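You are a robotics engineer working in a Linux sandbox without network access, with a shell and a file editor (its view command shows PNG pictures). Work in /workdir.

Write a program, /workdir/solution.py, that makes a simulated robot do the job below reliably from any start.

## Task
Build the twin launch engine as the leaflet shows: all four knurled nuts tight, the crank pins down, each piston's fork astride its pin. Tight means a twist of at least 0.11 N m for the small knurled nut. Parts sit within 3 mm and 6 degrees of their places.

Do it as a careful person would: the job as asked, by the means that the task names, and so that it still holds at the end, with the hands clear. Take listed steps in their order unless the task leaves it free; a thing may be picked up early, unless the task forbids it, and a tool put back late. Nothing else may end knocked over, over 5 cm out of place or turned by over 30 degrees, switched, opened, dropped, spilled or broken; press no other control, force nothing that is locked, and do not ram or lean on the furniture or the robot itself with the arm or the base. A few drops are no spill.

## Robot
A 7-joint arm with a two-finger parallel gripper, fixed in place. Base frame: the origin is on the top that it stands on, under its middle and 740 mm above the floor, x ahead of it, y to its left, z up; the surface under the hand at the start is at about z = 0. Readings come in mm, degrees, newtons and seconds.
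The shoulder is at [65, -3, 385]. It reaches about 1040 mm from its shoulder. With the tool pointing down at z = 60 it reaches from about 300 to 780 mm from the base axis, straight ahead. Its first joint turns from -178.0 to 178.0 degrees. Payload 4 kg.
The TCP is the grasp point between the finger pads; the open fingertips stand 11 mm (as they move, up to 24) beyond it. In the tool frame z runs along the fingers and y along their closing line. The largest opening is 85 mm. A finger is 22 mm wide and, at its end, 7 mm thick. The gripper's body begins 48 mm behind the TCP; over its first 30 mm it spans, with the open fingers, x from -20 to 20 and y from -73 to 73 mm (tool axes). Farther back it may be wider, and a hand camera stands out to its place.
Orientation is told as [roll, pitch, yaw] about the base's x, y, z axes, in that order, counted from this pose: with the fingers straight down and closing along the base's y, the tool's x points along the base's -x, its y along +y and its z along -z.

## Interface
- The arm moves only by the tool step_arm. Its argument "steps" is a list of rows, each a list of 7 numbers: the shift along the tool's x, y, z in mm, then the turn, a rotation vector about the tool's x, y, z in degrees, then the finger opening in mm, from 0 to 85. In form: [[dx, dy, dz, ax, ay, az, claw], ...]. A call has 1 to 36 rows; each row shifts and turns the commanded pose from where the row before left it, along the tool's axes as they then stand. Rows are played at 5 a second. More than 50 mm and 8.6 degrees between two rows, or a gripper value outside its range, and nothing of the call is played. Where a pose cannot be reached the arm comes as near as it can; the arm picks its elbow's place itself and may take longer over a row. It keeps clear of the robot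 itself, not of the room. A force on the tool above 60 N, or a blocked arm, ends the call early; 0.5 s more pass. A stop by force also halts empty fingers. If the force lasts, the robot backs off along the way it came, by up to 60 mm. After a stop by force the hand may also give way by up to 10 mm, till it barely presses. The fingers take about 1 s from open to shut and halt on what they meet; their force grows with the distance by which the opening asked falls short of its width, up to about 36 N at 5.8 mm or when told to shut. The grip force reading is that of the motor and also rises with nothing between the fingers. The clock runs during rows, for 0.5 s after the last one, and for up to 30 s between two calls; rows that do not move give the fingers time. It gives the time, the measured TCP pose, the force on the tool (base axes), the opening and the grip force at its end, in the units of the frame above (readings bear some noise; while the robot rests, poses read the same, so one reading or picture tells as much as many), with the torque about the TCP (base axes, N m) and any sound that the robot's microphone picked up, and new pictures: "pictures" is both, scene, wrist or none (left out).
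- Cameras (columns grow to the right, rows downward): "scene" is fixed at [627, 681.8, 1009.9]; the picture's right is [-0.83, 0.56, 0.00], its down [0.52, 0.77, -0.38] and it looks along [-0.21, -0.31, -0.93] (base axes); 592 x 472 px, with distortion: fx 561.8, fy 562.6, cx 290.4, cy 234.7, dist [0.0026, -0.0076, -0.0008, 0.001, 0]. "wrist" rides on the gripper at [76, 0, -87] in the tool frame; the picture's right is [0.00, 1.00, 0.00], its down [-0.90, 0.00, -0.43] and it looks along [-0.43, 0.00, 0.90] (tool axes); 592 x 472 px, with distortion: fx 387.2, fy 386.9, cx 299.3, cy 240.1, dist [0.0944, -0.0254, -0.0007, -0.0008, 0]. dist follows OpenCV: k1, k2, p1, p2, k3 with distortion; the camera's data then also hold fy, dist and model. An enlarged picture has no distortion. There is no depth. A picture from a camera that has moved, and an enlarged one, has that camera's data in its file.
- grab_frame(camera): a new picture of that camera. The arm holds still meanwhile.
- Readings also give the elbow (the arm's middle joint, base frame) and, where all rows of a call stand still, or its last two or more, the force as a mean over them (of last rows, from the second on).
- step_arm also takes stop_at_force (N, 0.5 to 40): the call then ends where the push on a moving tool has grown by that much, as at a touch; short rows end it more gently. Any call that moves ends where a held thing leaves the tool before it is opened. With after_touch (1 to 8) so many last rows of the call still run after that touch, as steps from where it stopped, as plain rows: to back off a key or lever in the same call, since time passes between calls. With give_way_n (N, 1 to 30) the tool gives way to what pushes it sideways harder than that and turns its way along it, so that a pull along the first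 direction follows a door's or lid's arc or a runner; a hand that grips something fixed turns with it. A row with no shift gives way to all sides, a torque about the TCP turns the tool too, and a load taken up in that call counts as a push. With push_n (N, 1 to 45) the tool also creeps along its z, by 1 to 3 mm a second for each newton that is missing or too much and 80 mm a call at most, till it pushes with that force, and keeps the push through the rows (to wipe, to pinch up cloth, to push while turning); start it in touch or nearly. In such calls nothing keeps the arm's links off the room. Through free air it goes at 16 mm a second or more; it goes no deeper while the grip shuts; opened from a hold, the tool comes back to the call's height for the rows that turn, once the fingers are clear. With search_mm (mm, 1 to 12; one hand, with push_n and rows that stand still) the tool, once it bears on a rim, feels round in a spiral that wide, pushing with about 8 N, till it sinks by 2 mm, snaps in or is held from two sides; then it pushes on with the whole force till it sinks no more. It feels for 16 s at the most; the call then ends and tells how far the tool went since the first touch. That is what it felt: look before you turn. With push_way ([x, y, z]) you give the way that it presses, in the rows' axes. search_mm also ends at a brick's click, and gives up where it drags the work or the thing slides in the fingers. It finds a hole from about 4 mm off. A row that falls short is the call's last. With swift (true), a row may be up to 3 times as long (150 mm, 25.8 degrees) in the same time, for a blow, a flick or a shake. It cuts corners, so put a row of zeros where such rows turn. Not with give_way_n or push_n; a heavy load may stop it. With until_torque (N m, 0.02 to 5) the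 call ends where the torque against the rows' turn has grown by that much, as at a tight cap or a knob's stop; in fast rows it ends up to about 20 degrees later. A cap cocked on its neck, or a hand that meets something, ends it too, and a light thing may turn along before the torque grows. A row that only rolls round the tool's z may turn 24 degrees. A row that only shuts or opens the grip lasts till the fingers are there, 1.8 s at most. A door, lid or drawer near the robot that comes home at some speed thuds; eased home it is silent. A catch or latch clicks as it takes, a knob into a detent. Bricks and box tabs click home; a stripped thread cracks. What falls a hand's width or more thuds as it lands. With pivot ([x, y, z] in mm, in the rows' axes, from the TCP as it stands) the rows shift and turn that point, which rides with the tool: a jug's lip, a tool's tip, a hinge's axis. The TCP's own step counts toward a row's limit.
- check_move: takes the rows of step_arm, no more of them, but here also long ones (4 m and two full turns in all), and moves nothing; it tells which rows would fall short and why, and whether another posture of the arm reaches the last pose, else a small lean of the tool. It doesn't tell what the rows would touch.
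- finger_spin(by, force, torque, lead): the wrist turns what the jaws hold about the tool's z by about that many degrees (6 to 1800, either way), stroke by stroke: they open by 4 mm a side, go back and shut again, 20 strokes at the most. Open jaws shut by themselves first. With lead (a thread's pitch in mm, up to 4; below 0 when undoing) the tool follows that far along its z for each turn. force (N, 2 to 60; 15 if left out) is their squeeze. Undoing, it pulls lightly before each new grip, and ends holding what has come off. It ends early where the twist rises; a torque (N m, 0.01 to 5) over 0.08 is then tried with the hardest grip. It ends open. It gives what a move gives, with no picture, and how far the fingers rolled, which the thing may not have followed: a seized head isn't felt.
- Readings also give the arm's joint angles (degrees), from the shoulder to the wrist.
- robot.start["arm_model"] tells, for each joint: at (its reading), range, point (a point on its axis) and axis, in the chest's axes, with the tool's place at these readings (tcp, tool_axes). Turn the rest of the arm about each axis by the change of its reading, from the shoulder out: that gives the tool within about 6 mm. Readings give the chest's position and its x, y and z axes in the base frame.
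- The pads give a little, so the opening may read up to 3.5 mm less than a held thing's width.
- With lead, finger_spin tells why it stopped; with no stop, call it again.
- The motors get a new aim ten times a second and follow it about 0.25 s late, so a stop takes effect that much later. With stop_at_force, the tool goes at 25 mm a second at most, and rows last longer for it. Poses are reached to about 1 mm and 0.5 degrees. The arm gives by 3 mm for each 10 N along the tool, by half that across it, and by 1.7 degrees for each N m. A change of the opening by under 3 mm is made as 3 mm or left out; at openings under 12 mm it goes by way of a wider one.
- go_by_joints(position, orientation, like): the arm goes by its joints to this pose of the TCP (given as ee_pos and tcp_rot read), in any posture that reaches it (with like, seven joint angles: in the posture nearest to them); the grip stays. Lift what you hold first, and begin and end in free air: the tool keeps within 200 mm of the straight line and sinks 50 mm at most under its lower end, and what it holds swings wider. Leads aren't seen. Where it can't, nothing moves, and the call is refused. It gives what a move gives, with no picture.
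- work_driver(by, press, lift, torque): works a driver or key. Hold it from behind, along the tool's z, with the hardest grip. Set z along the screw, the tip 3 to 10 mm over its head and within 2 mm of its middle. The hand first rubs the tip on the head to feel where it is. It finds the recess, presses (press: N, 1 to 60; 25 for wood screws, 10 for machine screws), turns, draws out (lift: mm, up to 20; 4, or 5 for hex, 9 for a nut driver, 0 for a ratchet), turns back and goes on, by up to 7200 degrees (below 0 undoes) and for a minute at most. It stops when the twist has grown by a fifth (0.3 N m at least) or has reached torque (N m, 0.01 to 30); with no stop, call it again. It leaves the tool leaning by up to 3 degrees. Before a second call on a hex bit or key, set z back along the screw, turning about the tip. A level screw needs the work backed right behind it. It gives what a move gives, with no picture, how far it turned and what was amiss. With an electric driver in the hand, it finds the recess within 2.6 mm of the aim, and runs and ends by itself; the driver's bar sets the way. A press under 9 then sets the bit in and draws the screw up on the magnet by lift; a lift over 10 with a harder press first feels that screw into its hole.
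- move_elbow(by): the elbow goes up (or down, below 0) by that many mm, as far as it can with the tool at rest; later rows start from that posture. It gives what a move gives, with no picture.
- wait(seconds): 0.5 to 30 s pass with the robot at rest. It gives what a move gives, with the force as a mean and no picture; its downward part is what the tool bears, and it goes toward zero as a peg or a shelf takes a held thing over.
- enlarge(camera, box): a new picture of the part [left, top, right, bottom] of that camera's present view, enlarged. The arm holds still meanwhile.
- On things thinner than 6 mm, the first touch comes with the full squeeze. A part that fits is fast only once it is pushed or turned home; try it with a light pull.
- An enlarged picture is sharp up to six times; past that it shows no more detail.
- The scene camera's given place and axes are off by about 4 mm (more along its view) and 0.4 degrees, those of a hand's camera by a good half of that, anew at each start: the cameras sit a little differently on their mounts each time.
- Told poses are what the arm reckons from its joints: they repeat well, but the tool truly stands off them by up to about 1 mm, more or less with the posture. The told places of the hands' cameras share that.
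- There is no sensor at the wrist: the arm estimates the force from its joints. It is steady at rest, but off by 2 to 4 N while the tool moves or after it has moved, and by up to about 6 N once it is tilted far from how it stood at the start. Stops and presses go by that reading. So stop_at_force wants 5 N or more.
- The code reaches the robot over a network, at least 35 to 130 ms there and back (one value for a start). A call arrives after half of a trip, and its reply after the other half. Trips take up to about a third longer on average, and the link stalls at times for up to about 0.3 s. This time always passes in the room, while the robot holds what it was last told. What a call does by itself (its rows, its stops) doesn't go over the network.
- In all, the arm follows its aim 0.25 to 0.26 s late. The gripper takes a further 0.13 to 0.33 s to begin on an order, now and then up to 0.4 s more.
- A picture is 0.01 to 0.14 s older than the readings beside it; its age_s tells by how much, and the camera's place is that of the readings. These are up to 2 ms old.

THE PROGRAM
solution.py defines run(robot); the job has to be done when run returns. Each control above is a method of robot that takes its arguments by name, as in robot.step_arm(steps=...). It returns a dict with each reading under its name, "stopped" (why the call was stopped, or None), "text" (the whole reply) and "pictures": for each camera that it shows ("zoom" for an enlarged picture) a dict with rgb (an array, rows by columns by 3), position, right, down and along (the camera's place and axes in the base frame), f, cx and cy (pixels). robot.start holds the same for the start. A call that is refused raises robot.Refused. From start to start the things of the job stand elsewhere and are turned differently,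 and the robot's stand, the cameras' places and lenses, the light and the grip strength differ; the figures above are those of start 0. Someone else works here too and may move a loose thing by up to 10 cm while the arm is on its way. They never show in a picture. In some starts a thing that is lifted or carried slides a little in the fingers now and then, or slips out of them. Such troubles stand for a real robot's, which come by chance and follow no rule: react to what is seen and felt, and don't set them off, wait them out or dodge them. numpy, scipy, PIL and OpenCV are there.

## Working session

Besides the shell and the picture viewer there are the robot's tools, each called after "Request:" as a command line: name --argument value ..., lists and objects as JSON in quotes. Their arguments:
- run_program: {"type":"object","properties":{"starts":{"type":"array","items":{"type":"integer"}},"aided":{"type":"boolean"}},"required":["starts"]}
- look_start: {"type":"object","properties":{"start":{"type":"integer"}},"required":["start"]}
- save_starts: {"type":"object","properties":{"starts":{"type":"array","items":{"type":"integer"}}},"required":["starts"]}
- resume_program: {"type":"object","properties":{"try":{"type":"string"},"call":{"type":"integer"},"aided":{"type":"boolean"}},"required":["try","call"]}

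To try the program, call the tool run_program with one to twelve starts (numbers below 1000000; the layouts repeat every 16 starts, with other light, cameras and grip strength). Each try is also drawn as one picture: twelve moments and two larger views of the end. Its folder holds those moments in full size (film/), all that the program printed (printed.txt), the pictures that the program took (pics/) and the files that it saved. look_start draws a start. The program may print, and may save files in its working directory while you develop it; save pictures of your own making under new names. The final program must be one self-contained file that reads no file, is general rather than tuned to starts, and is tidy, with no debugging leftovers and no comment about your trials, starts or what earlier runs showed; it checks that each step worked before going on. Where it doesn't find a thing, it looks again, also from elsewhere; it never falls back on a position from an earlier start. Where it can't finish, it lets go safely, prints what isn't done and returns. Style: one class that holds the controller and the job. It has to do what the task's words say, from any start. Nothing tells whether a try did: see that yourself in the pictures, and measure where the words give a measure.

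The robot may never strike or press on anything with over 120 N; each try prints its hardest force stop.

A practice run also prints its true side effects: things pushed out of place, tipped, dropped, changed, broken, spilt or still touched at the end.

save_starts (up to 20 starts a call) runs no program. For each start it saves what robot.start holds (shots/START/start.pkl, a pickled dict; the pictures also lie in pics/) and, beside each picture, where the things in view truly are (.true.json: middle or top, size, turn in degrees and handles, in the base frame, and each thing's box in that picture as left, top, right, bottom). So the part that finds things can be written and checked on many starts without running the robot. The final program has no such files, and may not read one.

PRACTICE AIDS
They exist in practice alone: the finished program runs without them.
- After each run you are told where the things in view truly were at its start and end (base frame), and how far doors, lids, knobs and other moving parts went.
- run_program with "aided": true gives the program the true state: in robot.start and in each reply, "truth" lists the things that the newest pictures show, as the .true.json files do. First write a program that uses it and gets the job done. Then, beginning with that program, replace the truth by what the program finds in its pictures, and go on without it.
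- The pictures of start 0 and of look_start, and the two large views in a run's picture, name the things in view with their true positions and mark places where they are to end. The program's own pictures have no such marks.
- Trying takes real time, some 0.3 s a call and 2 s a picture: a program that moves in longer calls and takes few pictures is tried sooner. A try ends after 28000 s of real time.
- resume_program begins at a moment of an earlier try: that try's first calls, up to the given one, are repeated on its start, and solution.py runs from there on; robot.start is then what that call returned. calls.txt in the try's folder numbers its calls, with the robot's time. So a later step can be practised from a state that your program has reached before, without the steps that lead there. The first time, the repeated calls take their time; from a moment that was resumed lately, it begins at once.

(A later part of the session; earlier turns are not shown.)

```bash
            low, high = np.percentile(grid(*AREA)[area.cloth.ravel()], (6, 94), axis=0)
            folds = make_shape([box("cloth", (low[0], high[0]), (low[1], high[1]), (0, 20))], 8.0)
            self.things.append(self.new_thing("cloth", self.kit, folds))
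        for kind, count in self.missing().items():
            for found in self.candidates(views, area, kind, spots_in(area.busy), count):
                log("found", kind, within(self.kit, found.middle), lean_of(kind, found.pose), found.rough, found.score, found.colour)
                self.things.append(self.new_thing(kind, found.pose))
                taken = np.zeros_like(area.unseen)
                taken[cell_of(within(self.kit, carry(found.pose, SHAPES[kind].points)))] = True
                taken = ndimage.binary_dilation(taken, iterations=3)
                area.busy[taken], area.unseen[taken] = 0, True

    def candidates(self, views, area, kind, spots, count):
        """The best few poses at which the pictures show a kind of part."""
        shape, results, chosen = SHAPES[kind], [], []
        known = [thing for thing in self.others(None) if thing.kind != "cloth"]
        for odd in (False, True):
            guesses = [g for spot in spots for g in likely_poses(views, kind, spot, area, known, self.kit, odd)]
            tried = []
            for rough, pose in sorted(guesses, key=lambda guess: -guess[0]):
                middle = carry(pose, shape.middle)
                if rough > 0.42 and len(tried) < 4 * count + 8 and sum(length(middle - m) < 10 for m in tried) < 2:
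                    tried.append(middle)
                    found = judge(best_views(views, middle, known, 4), shape, pose, known, self.wood,
                                  leeway(4, 10), (3, 1.5, 0.8))
                    found.rough, found.middle = rough, carry(found.pose, shape.middle)
                    if self.room(carry(found.pose, shape.skin[::3]) + 2 * Z, most=5.0).mean() > 1.5:
                        results.append(found)
            chosen = []
            for found in sorted(results, key=lambda result: -result.worth * result.rough):
                apart = all(distance(shape, within(other.pose, carry(found.pose, shape.skin))).min() > -2.5
                            for other in chosen)
                if apart and found.worth * found.rough > 0.125 and found.colour > 0.25:
                    chosen.append(found)
            if sum(found.worth * found.rough > 0.18 for found in chosen) >= count:
                break
        return chosen[:count]

    def survey(self):
        views = self.overview()
        if self.wood is None:
            self.wood = wood_colour(views, self.kit)
        self.search(views)

    def look_for_missing(self, place):
        """Searches around a place, then everywhere, while a part is unaccounted for."""
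        self.set_claw(FULL_OPENING)
        self.search(self.views_around(place))
        if self.missing():
            self.survey()

    def measure(self, thing, views, reaches=COARSE):
        """The best fit of a loose part near its known pose, also turned over or tilted."""
        shape, part, others = thing.shape, PARTS[thing.kind], self.others(thing)
        middle = carry(thing.pose, shape.middle)
        turns = [np.eye(4)]
        if thing.kind == "crank":
            turns += [turn(thing.pose[:3, 0], roll) for roll in (-40, 40, 180)]
        elif shape.radius < 40:
            turns += [turn(way, 18 * side) for way in (X, Y) for side in BOTH]
            if thing.kind != "nut":
                turns.append(turn(thing.pose[:3, 1], 180))
        starts = [shift(*middle) @ turned @ shift(*-middle) @ thing.pose for turned in turns]
        fits = [judge(views, shape, start, others, self.wood, leeway(4, 12), reaches) for start in starts]
        log("  measure", [round(f.worth, 2) for f in fits])
        return max(fits, key=lambda found: found.worth)

    def inspect(self, thing):
        """Takes a close look at a loose part from two sides. Gives the views, or none if it is gone."""
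        views, points = [], carry(thing.pose, thing.shape.points)
        for _ in range(2):
            if self.look_at(points, 165 + thing.shape.radius, views, thing):
                if not views:
                    self.roll_call([self.snap(points.mean(0) + grid([-80, 80], [-80, 80], [0]))])
                views.append(self.snap_thing(thing, 9))
        found = self.measure(thing, views)
        log("inspect", thing.kind, len(views), within(self.kit, found.pose[:3, 3]), lean_of(thing.kind, found.pose), found.score, found.colour, misfit(thing.kind, found.pose, thing.pose))
        self.forget(thing)
        if found.worth < 0.2:
            return []
        thing.pose = found.pose
        self.things.append(thing)
        return views
EOF
cat > src/70_job.py <<'EOF'

    # ------------------------------------------------------------ planning grips

    def standoff(self, thing, tool):
        """How far the tool backs off along itself till its fingertips are clear of a part."""
        return fingertip(20) + 12 - within(tool, carry(thing.pose, thing.shape.edges))[:, 2].min()

    def rate_pick(self, thing, tool, width):
        """The cost and the opening for taking a part at a tool pose, or None."""
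        closed = hand_shape(round(width))
        least = self.hand_room(tool, width, thing)
        if least < 0.6 or distance(thing.shape, within(thing.pose, carry(tool, closed.probes))).min() < -0.9:
            return None
        reached = self.posture(tool)
        back = self.standoff(thing, tool)
        if not reached or not postures(tool @ shift(0, 0, -back)) or not postures(shift(0, 0, 25) @ tool):
            return None
        options = []
        for spare in (12, 7, 4):
            opening = min(width + spare, FULL_OPENING)
            room = least
            for step in np.linspace(0, back, 2 + int(back / 12)):
                if room > 0.5:
                    room = min(room, self.hand_room(tool @ shift(0, 0, -step), opening))
            if room > 0.5:
                options.append((reached[0] + 2.5 / room, opening))
                if room > min(least, spare / 2) - 1:
                    break
        return min(options, default=None)

    def fitting(self, seat, grasp, width):
        """The cost and the part's pose for the handiest way to fit what is so held, or None."""
        kind, options = seat.kind, []
        back = -self.kit[:3, :3] @ seat.way * (seat.entry + 12)
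        poses = self.kit @ seat.pose @ PARTS[kind].alike
        tools = poses @ inverse(grasp)
        tilts = np.degrees(np.arccos(np.clip(-tools[:, 2, 2], -1, 1)))
        if kind == "nut" and (tilts.min() > 5 or np.hypot(*grasp[:2, 3]) > 1.2):
            return None
        for number in np.flatnonzero(tilts < min(tilts.min() + 5, 95)):
            tool = tools[number]
            reached = self.posture(tool)
            if reached and postures(shift(*back) @ tool):
                room = self.hand_room(tool, min(width + 6, FULL_OPENING), self.held or self.planned)
                for clear in (shift(*back / 2) @ tool, shift(*back) @ tool, tool @ shift(0, 0, -20)):
                    if room > 0.5:
                        room = min(room, self.hand_room(clear, width + 3, self.held or self.planned))
                if room > 0.5:
                    wrist = abs(reached[1][6]) / (60 if kind == "nut" else 400)
                    options.append((reached[0] + tilts[number] / 45 + 1.5 / room + wrist, poses[number]))
        return min(options, key=lambda option: option[0], default=None)

    def restings(self, kind, grasp, width):
        """Ways to set down what is so held: costs, and tool poses over the origin of a level top."""
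        hand, options = hand_shape(round(min(width + 6, FULL_OPENING))), []
        level = turn_vector(Rotation.align_vectors([Z], [grasp[:3, :3] @ PARTS[kind].up])[0].as_matrix())
        for tool in [FINGERS_DOWN @ turn(Y, tilt) for tilt in range(-65, 66, 5)]:
            points = carry(tool @ grasp, SHAPES[kind].edges)
            tool = shift(*-points.mean(0)[:2], -points[:, 2].min()) @ tool
            drop = max(0, 1.2 - (carry(tool, hand.probes)[:, 2] - hand.room).min())
            lean = lean_of(kind, tool @ grasp)
            options += [(cost + 1.5 * abs(lean - wanted) / spare + drop / 2 + angle_between(tool[:3, 2], -Z) / 60,
                         shift(0, 0, drop) @ tool)
                        for wanted, spare, cost in PARTS[kind].rests if abs(lean - wanted) <= spare and drop < 4]
        return sorted(options, key=lambda option: option[0])

    def plan(self, thing, seat):
        """The best grip on a part: one that can fit it, or else one that can set it down more handily."""
        part, self.planned = PARTS[thing.kind], thing
        tools = thing.pose @ part.alike[:, None] @ np.array([grip.pose for grip in part.grips])
        tilts = np.degrees(np.arccos(np.clip(-tools[..., 2, 2], -1, 1)))
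        spans = length(tools[..., :3, 3] - HAND * tools[..., :3, 2] - SHOULDER)
        priors = tilts / 45 + 3 * np.abs(tools[..., 2, 1]) + [grip.cost for grip in part.grips]
        priors[(tilts > 68) | (spans > UPPER_ARM + FOREARM - 4)] = np.inf
        for direct in (True, False):
            sequels, best = {}, None
            for alike, number in zip(*np.unravel_index(np.argsort(priors, axis=None), priors.shape)):
                prior, grip, tool = priors[alike, number], part.grips[number], tools[alike, number]
                if prior > (best.cost - best.least if best else 20):
                    break
                if number not in sequels:
                    grasp = inverse(grip.pose)
                    sequels[number] = (self.fitting(seat, grasp, grip.width) if direct else
                                       next(iter(self.restings(thing.kind, grasp, grip.width)), None))
                rated = sequels[number] and self.rate_pick(thing, tool, grip.width)
                if rated and (best is None or prior + rated[0] + sequels[number][0] < best.cost):
                    best = Record(cost=prior + rated[0] + sequels[number][0], tool=tool, width=grip.width,
                                  opening=rated[1], direct=direct, least=1.0 + min(sequels[number][0], 1.5 + 3 * (not direct)))
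            if best:
                return best
        return None

    # ------------------------------------------------------------ taking and letting go

    def pick(self, thing, plan, views):
        """Takes a part and lifts it. Tells whether it is in the hand."""
        grip = inverse(thing.pose) @ plan.tool
        back = shift(0, 0, -self.standoff(thing, plan.tool))
        self.set_claw(plan.opening)
        if not self.travel(plan.tool @ back):
            return False
        view = self.snap_thing(thing, 6)
        seen = judge([view], thing.shape, thing.pose, self.others(thing), self.wood, leeway(1, 2), FINE)
        log("  pre", seen.score, seen.colour, seen.pose[:3, 3] - thing.pose[:3, 3])
        if seen.worth < 0.17 or length(seen.pose[:3, 3] - thing.pose[:3, 3]) > 3:
            return False
        goal = thing.pose @ grip @ inverse(view.tool) @ self.tool
        if not self.move(goal, 5, stop_at_force=12):
            log("  blocked", self.reply["text"][:200])
            self.move(goal @ back)
            return False
        self.set_claw(plan.width - 9)
        self.width = plan.width
        log("  closed", self.opening, plan.width, self.reply["finger_force"])
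        if not self.grip_holds():
            self.set_claw(plan.opening)
            self.move(goal @ back)
            return False
        self.held, self.grasp = thing, inverse(grip)
        self.move(shift(0, 0, 30) @ self.aim, 4, stop_at_force=25)
        return self.look_in_hand() is not None

    def grip_holds(self):
        return -4.5 < self.opening - self.width < 3

    def look_in_hand(self):
        """Measures how the held part sits in the fingers. Gives the view, or None if it is not to be seen."""
        thing = self.held
        thing.pose = self.tool @ self.grasp
        view = self.snap_thing(thing)
        pads = leeway((3, 0.3, 3), (0.6, 8, 0.6), view.tool[:3, :3])
        found = judge([view], thing.shape, view.tool @ self.grasp, self.others(thing), self.wood, pads, COARSE)
        grasp = inverse(view.tool) @ found.pose
        log("  hand", self.opening, found.score, found.colour, grasp[:3, 3] - self.grasp[:3, 3], turn_vector(grasp[:3, :3] @ self.grasp[:3, :3].T))
        if not self.grip_holds() or found.worth < 0.15:
            return None
        self.grasp = grasp
        return view

    def let_go(self):
        """Opens the fingers and backs away from the part."""
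        thing, self.held = self.held, None
        thing.pose = self.tool @ self.grasp
        spare = next((s for s in (14, 10) if self.hand_room(self.tool, min(self.width + s, FULL_OPENING), thing) > 1), 6)
        self.set_claw(self.width + spare)
        self.move(self.aim @ shift(0, 0, -self.standoff(thing, self.aim)), 8)

    def parking(self):
        """A tool pose for setting the held part down on a free piece of the board, or None."""
        thing, radius = self.held, self.held.shape.radius
        places = carry(self.kit, grid(np.arange(-340, 341, 15), np.arange(-160, 91, 15), [BOARD_TOP]))
        edge = -solid_distance(box("", 370, (-190, 120), 500), within(self.kit, places))
        free = np.minimum(np.minimum(self.room(places + 5 * Z, self.things[2], 120.0), self.side_room(places)), edge)
        costs = (60 / np.maximum(free - 0.8 * radius, 1) + np.abs(length(places[:, :2] - SHOULDER[:2]) - 480) / 150
                 + length(places - self.tool[:3, 3]) / 600)
        options = []
        for place in np.argsort(costs)[:40:3]:
            for (cost, resting), yaw in itertools.product(self.restings(thing.kind, self.grasp, self.width)[:3], range(0, 360, 30)):
                options.append((costs[place] + cost, shift(*places[place]) @ turn(Z, yaw) @ resting))
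        rated = []
        for cost, tool in sorted(options, key=lambda option: option[0]):
            reached = self.posture(tool)
            if (reached and self.room(carry(tool @ self.grasp, thing.shape.points) + 4 * Z).min() > 3
                    and min(self.hand_room(tool @ shift(0, 0, -back), min(self.width + 8, FULL_OPENING)) for back in (0, 20, 40)) > 0.5):
                rated.append((cost + reached[0], tool))
            if len(rated) > 12:
                break
        return min(rated, key=lambda option: option[0], default=(0, None))[1]

    def side_room(self, places):
        """How far places on the board are from the things on it."""
        rooms = [distance(t.shape, within(t.pose, places + height * Z)) for t in self.others(self.things[2])
                 for height in (5, 40)]
        return np.min(rooms, 0)

    def set_down(self):
        """Puts the held part on a free piece of the board."""
        tool = self.parking()
        log("  park", tool is not None and within(self.kit, tool[:3, 3]), tool is not None and lean_of(self.held.kind, tool @ self.grasp))
        if tool is None or not self.travel(shift(0, 0, 25) @ tool):
            return False
        before = self.grasp
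        if self.look_in_hand() is None:
            return False
        low = min(carry(tool @ self.grasp, self.held.shape.edges)[:, 2]) - min(carry(tool @ before, self.held.shape.edges)[:, 2])
        self.move(shift(0, 0, 4 - low) @ tool, 6, stop_at_force=8)
        self.move(shift(0, 0, -low) @ tool, 1, stop_at_force=6)
        self.let_go()
        return True

    # ------------------------------------------------------------ fitting

    def guide_offset(self, seat):
        """How the engine's parts that guide a part to its seat stand off their known places."""
        guides = [thing for kind in seat.guides for thing in self.fitted(kind)]
        solids = [Record(**{**vars(solid), "pose": inverse(self.kit) @ thing.pose @ solid.pose})
                  for thing in guides for solid in thing.shape.solids + thing.shape.holes]
        mouth = self.kit @ shift(*seat.pose[:3, 3])
        view = self.snap(carry(mouth, grid([-55, 55], [-45, 45], [-25, 0])))
        others = [thing for thing in self.things if not any(thing is guide for guide in guides)]
        found = fit([view], make_shape(solids, 1.3), self.kit, others, leeway((0.7, 0.7, 0.1), 0.01))
        log("  guide", found.score, found.extent, within(self.kit, found.pose[:3, 3]))
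        return found.pose[:3, 3] - self.kit[:3, 3] if found.score > 0.25 else np.zeros(3)

    def line_up(self, seat, pose):
        """The tool pose that puts the held part on its seat, going by what the camera sees of both."""
        view = self.look_in_hand()
        if view is None:
            return None
        self.held.pose = view.tool @ self.grasp
        pose = shift(*self.guide_offset(seat)) @ pose
        if PARTS[seat.kind].round:
            pose = nearest_alike(seat.kind, pose, self.held.pose)
        elif seat.kind == "crank":
            _, y, z = self.held.pose[:3, 2] @ pose[:3, :3]
            pose = pose @ turn(X, np.degrees(np.arctan2(-y, z)))
        return pose @ inverse(self.held.pose) @ self.tool

    def insert(self, seat):
        """Brings the held part to its seat and lets go of it there. Tells whether it went home."""
        chosen = self.fitting(seat, self.grasp, self.width)
        way = self.kit[:3, :3] @ seat.way
        if chosen is None or not self.travel(shift(*-way * (seat.entry + 12)) @ chosen[1] @ inverse(self.grasp)):
            return False
        for _ in range(2):
            goal = self.line_up(seat, chosen[1])
            if goal is None or not self.move(shift(*-way * (seat.entry + 3)) @ goal, 4):
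                return False
        if seat.entry > 12:
            self.move(shift(*-way * (seat.entry - 4)) @ goal, 1.2, stop_at_force=7)
            log("  entered", within(goal, self.tool[:3, 3]), self.reply["ft_force"], self.reply["stopped"])
        if not self.reply["stopped"] and seat.entry > 12:
            self.move(shift(*-way * 4) @ goal, 2.5, stop_at_force=7)
        if not self.reply["stopped"]:
            self.move(shift(*way * 3) @ goal, 1, stop_at_force=7)
        short = (goal[:3, 3] - self.tool[:3, 3]) @ way
        log("  home", seat.kind, short, within(goal, self.tool[:3, 3]), self.reply["ft_force"], self.reply["stopped"])
        self.aim = self.tool
        return self.finish(seat, goal, short)

    def finish(self, seat, goal, short):
        thing = self.held
        self.let_go()
        view = self.snap_thing(thing)
        found = judge([view], thing.shape, thing.pose, self.others(thing), self.wood, leeway(2, 3), COARSE)
        log("  sits", found.score, found.colour, within(self.kit, found.pose[:3, 3]) - seat.pose[:3, 3], misfit(seat.kind, found.pose, self.kit @ seat.pose))
        thing.seat = seat
        thing.pose = self.kit @ seat.pose if seat.kind != "crank" else found.pose
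        return True

    def install(self, seat):
        """One attempt at a step of the leaflet."""
        thing = min(self.loose(seat.kind), key=lambda t: (t.failures, length(t.pose[:3, 3] - self.kit[:3, 3])))
        self.set_claw(FULL_OPENING)
        views = self.inspect(thing)
        if not views:
            return False
        plan = self.plan(thing, seat)
        log("plan", plan and (plan.cost, plan.direct, plan.width, plan.opening, angle_between(plan.tool[:3, 2], -Z)))
        if plan is None or not self.pick(thing, plan, views):
            return False
        if not plan.direct:
            self.set_down()
            return False
        return self.insert(seat)

    def build(self):
        self.find_kit()
        self.survey()
        for seat in SEATS:
            for attempt in range(3):
                if self.install(seat):
                    break


def run(robot):
    EngineBuilder(robot).build()
EOF
cat > dev/devtools.py <<'EOF'


import pickle as _pickle, time as _time, os as _os, base64 as _b64
_T0 = _time.time(); _CALLS = [0]; _B = [None]
def _fmt(x):
    if isinstance(x, (float, np.floating)): return '%.2f' % x
    if isinstance(x, np.ndarray): return '[' + ' '.join('%.1f' % v if abs(v) > 20 else '%.2f' % v for v in x.ravel()) + ']'
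    if isinstance(x, (tuple, list)): return '(' + ' '.join(map(_fmt, x)) + ')'
    return str(x)
_LOG = [None]
def log(*a):
    if _LOG[0] is None: _LOG[0] = open('log.txt', 'w')
    print('%d|%.0f' % (_CALLS[0], _time.time() - _T0), *map(_fmt, a), file=_LOG[0], flush=True)
class _Counted:
    def __init__(self, robot): self._r = robot; self.start = robot.start; self.Refused = robot.Refused
    def __getattr__(self, name):
        f = getattr(self._r, name)
        def g(**k):
            r = f(**k); _CALLS[0] += 1
            if r.get('stopped') or 'sound' in r.get('text', '') or 'heard' in r.get('text', ''): log('   !', name, r.get('stopped'), [l for l in r['text'].split('\n') if 'sound' in l or 'heard' in l])
            return r
        return g
def _state(b):
    return dict(kit=b.kit, mount=b.mount, wood=b.wood, aim=b.aim, claw=b.claw, grasp=b.grasp, width=getattr(b, 'width', None), calls=_CALLS[0],
        things=[dict(kind=t.kind, pose=t.pose, seat=next((i for i, s in enumerate(SEATS) if s is t.seat), None), failures=t.failures, held=t is b.held,
                     solids=[vars(s) for s in t.shape.solids] if t.kind == 'cloth' else None) for t in b.things])
def _save(b, tag=''):
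    _pickle.dump(_state(b), open('state_%04d%s.pkl' % (_CALLS[0], tag), 'wb'))
def _restore(b, s):
    for k in ('kit', 'mount', 'wood', 'aim', 'claw', 'grasp', 'width'): setattr(b, k, s[k])
    b.things = []; _CALLS[0] = s['calls']
    for d in s['things']:
        t = b.new_thing(d['kind'], d['pose'], make_shape([Record(**x) for x in d['solids']], 8.0) if d['solids'] else None)
        t.seat = None if d['seat'] is None else SEATS[d['seat']]; t.failures = d['failures']; b.things.append(t)
        if d['held']: b.held = t
def _builder(robot):
    b = EngineBuilder(_Counted(robot))
    if _STATE: _restore(b, _pickle.loads(_b64.b64decode(_STATE)))
    return b
EOF
cat > dev/build.sh <<'EOF'
#!/bin/bash
# usage: build.sh [dev override file [state pickle]]
cd /workdir; cat src/*.py dev/devtools.py > dev/sol.py; cp dev/sol.py solution.py
if [ -n "$2" ]; then echo "_STATE = '$(base64 -w0 $2)'" >> solution.py; else echo "_STATE = None" >> solution.py; fi
if [ -n "$1" ]; then cat "$1" >> solution.py; fi
EOF
cat > dev/r1.py <<'EOF'


def run(robot):
    b = _builder(robot)
    b.find_kit(); b.survey(); _save(b)
    for seat in SEATS[:3]:
        log('== seat', seat.kind)
        if not b.install(seat): break
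        _save(b)
EOF
dev/build.sh dev/r1.py; python -c "import solution" && cat > /tmp/v.py <<'EOF'
import sys; sys.path.insert(0,'/workdir/dev')
from surv import *
import sol
class R: pass
def offline(s):
    r=R(); r.start=pickle.load(open(f'/workdir/shots/{s}/start.pkl','rb')); r.Refused=ValueError
    b=EngineBuilder(r); d=load(s); b.kit=d.kit; b.things=[b.new_thing(k,p) for k,p in pickle.load(open(f'/tmp/det{s}.pkl','rb'))]; return b
if __name__=='__main__':
  for s in map(int,sys.argv[1:]):
    b=offline(s); print('layout',s)
    for seat in SEATS:
        t=min(b.loose(seat.kind),key=lambda t:length(t.pose[:3,3]-b.kit[:3,3])); t0=time.time(); p=b.plan(t,seat)
        print(seat.kind,p and '%.1f%s w%.0f+%.0f t%.0f'%(p.cost,'' if p.direct else ' PARK',p.width,p.opening-p.width,angle_between(p.tool[:3,2],-Z)),'(%.0fs)'%(time.time()-t0),end=' | ')
        t.pose=b.kit@seat.pose; t.seat=seat
    print()
EOF
cp /tmp/v.py dev/t_plan.py; cd dev; export OMP_NUM_THREADS=1 OPENBLAS_NUM_THREADS=1; (timeout 500 python t_plan.py 1 11 > /tmp/o1 2>&1 & timeout 500 python t_plan.py 0 4 > /tmp/o2 2>&1; wait); cat /tmp/o1 /tmp/o2
```

```text
layout 1
crank 1.1 w20+12 t1 (0s) | keep 2.7 w58+12 t10 (2s) | keep 1.8 w58+12 t0 (0s) | nut 1.1 w17+12 t1 (0s) | nut 1.3 PARK w17+12 t12 (1s) | nut 2.5 w17+12 t1 (1s) | nut 1.9 w17+12 t4 (0s) | wheel 0.6 w72+12 t0 (0s) | pillar 1.0 w12+12 t1 (0s) | pillar 0.6 w12+12 t1 (0s) | pillar 0.9 w12+12 t0 (0s) | pillar 0.5 w12+12 t0 (0s) | platform 2.3 w56+12 t0 (1s) | cylinder 1.3 w37+12 t15 (1s) | cylinder 2.5 w37+12 t30 (1s) | piston 1.3 w8+12 t0 (0s) | piston 1.3 w8+12 t1 (0s) | head 1.4 w18+12 t1 (1s) | head 5.0 w18+12 t29 (11s) | 
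layout 11
crank None (2s) | keep 2.8 w16+12 t0 (1s) | keep 5.3 w58+12 t26 (1s) | nut None (3s) | nut 1.7 w17+12 t2 (0s) | nut 2.4 PARK w17+12 t24 (0s) | nut 6.1 PARK w17+12 t18 (1s) | wheel 1.7 w72+12 t0 (0s) | pillar 1.0 w12+12 t0 (0s) | pillar 0.5 w12+12 t0 (0s) | pillar 0.6 w12+12 t1 (0s) | pillar 0.8 w12+12 t2 (0s) | platform 0.8 w56+12 t1 (0s) | cylinder 1.6 w37+12 t15 (1s) | cylinder 1.9 w37+12 t17 (1s) | piston 1.4 w8+12 t0 (0s) | piston 1.6 w8+12 t15 (0s) | head 2.2 w18+12 t1 (12s) | head 1.8 w18+12 t16 (2s) | 
layout 0
crank None (2s) | keep 1.6 w58+12 t6 (0s) | keep 4.8 w16+12 t15 (6s) | nut None (7s) | nut 1.6 w17+12 t2 (0s) | nut 1.6 PARK w17+12 t14 (0s) | nut 2.8 PARK w17+12 t27 (0s) | wheel 1.4 w72+12 t15 (1s) | pillar 0.6 w12+12 t0 (0s) | pillar 0.5 w12+12 t0 (0s) | pillar 0.6 w12+12 t0 (0s) | pillar 0.8 w12+12 t3 (0s) | platform 0.9 w56+12 t1 (0s) | cylinder 1.2 w37+12 t14 (1s) | cylinder 1.9 w37+12 t15 (1s) | piston 1.4 w8+12 t0 (0s) | piston 2.4 w8+12 t15 (0s) | head 3.8 w18+12 t16 (32s) | head 1.6 w18+12 t2 (2s) | 
layout 4
crank 0.7 w20+12 t1 (0s) | keep 4.7 w58+12 t32 (1s) | keep 9.0 PARK w58+12 t31 (0s) | nut 1.4 w17+12 t3 (0s) | nut 2.0 w17+12 t2 (1s) | nut None (3s) | nut 5.4 PARK w17+12 t35 (1s) | wheel 1.9 w72+12 t1 (0s) | pillar 1.0 w12+12 t0 (0s) | pillar 0.7 w12+12 t2 (0s) | pillar 0.6 w12+12 t0 (0s) | pillar 1.1 w12+12 t0 (0s) | platform 0.7 w56+12 t0 (0s) | cylinder 0.6 w37+12 t0 (0s) | cylinder 1.1 w37+12 t1 (0s) | piston 0.9 w8+12 t0 (0s) | piston 1.3 w8+12 t0 (0s) | head 2.3 w18+12 t0 (15s) | head 2.9 w18+12 t1 (21s) | 
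```

```bash
cd /workdir; ls; wc -l src/*.py dev/*.py; cat dev/build.sh; cat dev/devtools.py; cat dev/r1.py
```

```text
dev
pics
runs
shots
solution.py
src
start0
   222 src/10_head.py
   157 src/20_models.py
   106 src/25_parts.py
   213 src/30_sight.py
   195 src/35_search.py
   216 src/50_arm.py
   177 src/60_find.py
   277 src/70_job.py
    79 dev/base.py
    24 dev/calib1.py
    37 dev/calib2.py
    39 dev/devtools.py
    41 dev/dims.py
    41 dev/ex1.py
    57 dev/ex2.py
    16 dev/ex3.py
    20 dev/ex4.py
   139 dev/geo.py
    13 dev/meas.py
    16 dev/mont.py
    18 dev/ov.py
    40 dev/pfit.py
     9 dev/r1.py
    19 dev/shapes.py
  1602 dev/sol.py
    13 dev/surv.py
    39 dev/t_det.py
    21 dev/t_hand.py
    15 dev/t_plan.py
     7 dev/truthlib.py
  3868 total
#!/bin/bash
# usage: build.sh [dev override file [state pickle]]
cd /workdir; cat src/*.py dev/devtools.py > dev/sol.py; cp dev/sol.py solution.py
if [ -n "$2" ]; then echo "_STATE = '$(base64 -w0 $2)'" >> solution.py; else echo "_STATE = None" >> solution.py; fi
if [ -n "$1" ]; then cat "$1" >> solution.py; fi


import pickle as _pickle, time as _time, os as _os, base64 as _b64
_T0 = _time.time(); _CALLS = [0]; _B = [None]
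def _fmt(x):
    if isinstance(x, (float, np.floating)): return '%.2f' % x
    if isinstance(x, np.ndarray): return '[' + ' '.join('%.1f' % v if abs(v) > 20 else '%.2f' % v for v in x.ravel()) + ']'
    if isinstance(x, (tuple, list)): return '(' + ' '.join(map(_fmt, x)) + ')'
    return str(x)
_LOG = [None]
def log(*a):
    if _LOG[0] is None: _LOG[0] = open('log.txt', 'w')
    print('%d|%.0f' % (_CALLS[0], _time.time() - _T0), *map(_fmt, a), file=_LOG[0], flush=True)
class _Counted:
    def __init__(self, robot): self._r = robot; self.start = robot.start; self.Refused = robot.Refused
    def __getattr__(self, name):
        f = getattr(self._r, name)
        def g(**k):
            r = f(**k); _CALLS[0] += 1
            if r.get('stopped') or 'sound' in r.get('text', '') or 'heard' in r.get('text', ''): log('   !', name, r.get('stopped'), [l for l in r['text'].split('\n') if 'sound' in l or 'heard' in l])
            return r
        return g
def _state(b):
    return dict(kit=b.kit, mount=b.mount, wood=b.wood, aim=b.aim, claw=b.claw, grasp=b.grasp, width=getattr(b, 'width', None), calls=_CALLS[0],
        things=[dict(kind=t.kind, pose=t.pose, seat=next((i for i, s in enumerate(SEATS) if s is t.seat), None), failures=t.failures, held=t is b.held,
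                     solids=[vars(s) for s in t.shape.solids] if t.kind == 'cloth' else None) for t in b.things])
def _save(b, tag=''):
    _pickle.dump(_state(b), open('state_%04d%s.pkl' % (_CALLS[0], tag), 'wb'))
def _restore(b, s):
    for k in ('kit', 'mount', 'wood', 'aim', 'claw', 'grasp', 'width'): setattr(b, k, s[k])
    b.things = []; _CALLS[0] = s['calls']
    for d in s['things']:
        t = b.new_thing(d['kind'], d['pose'], make_shape([Record(**x) for x in d['solids']], 8.0) if d['solids'] else None)
        t.seat = None if d['seat'] is None else SEATS[d['seat']]; t.failures = d['failures']; b.things.append(t)
        if d['held']: b.held = t
def _builder(robot):
    b = EngineBuilder(_Counted(robot))
    if _STATE: _restore(b, _pickle.loads(_b64.b64decode(_STATE)))
    return b


def run(robot):
    b = _builder(robot)
    b.find_kit(); b.survey(); _save(b)
    for seat in SEATS[:3]:
        log('== seat', seat.kind)
        if not b.install(seat): break
        _save(b)
```

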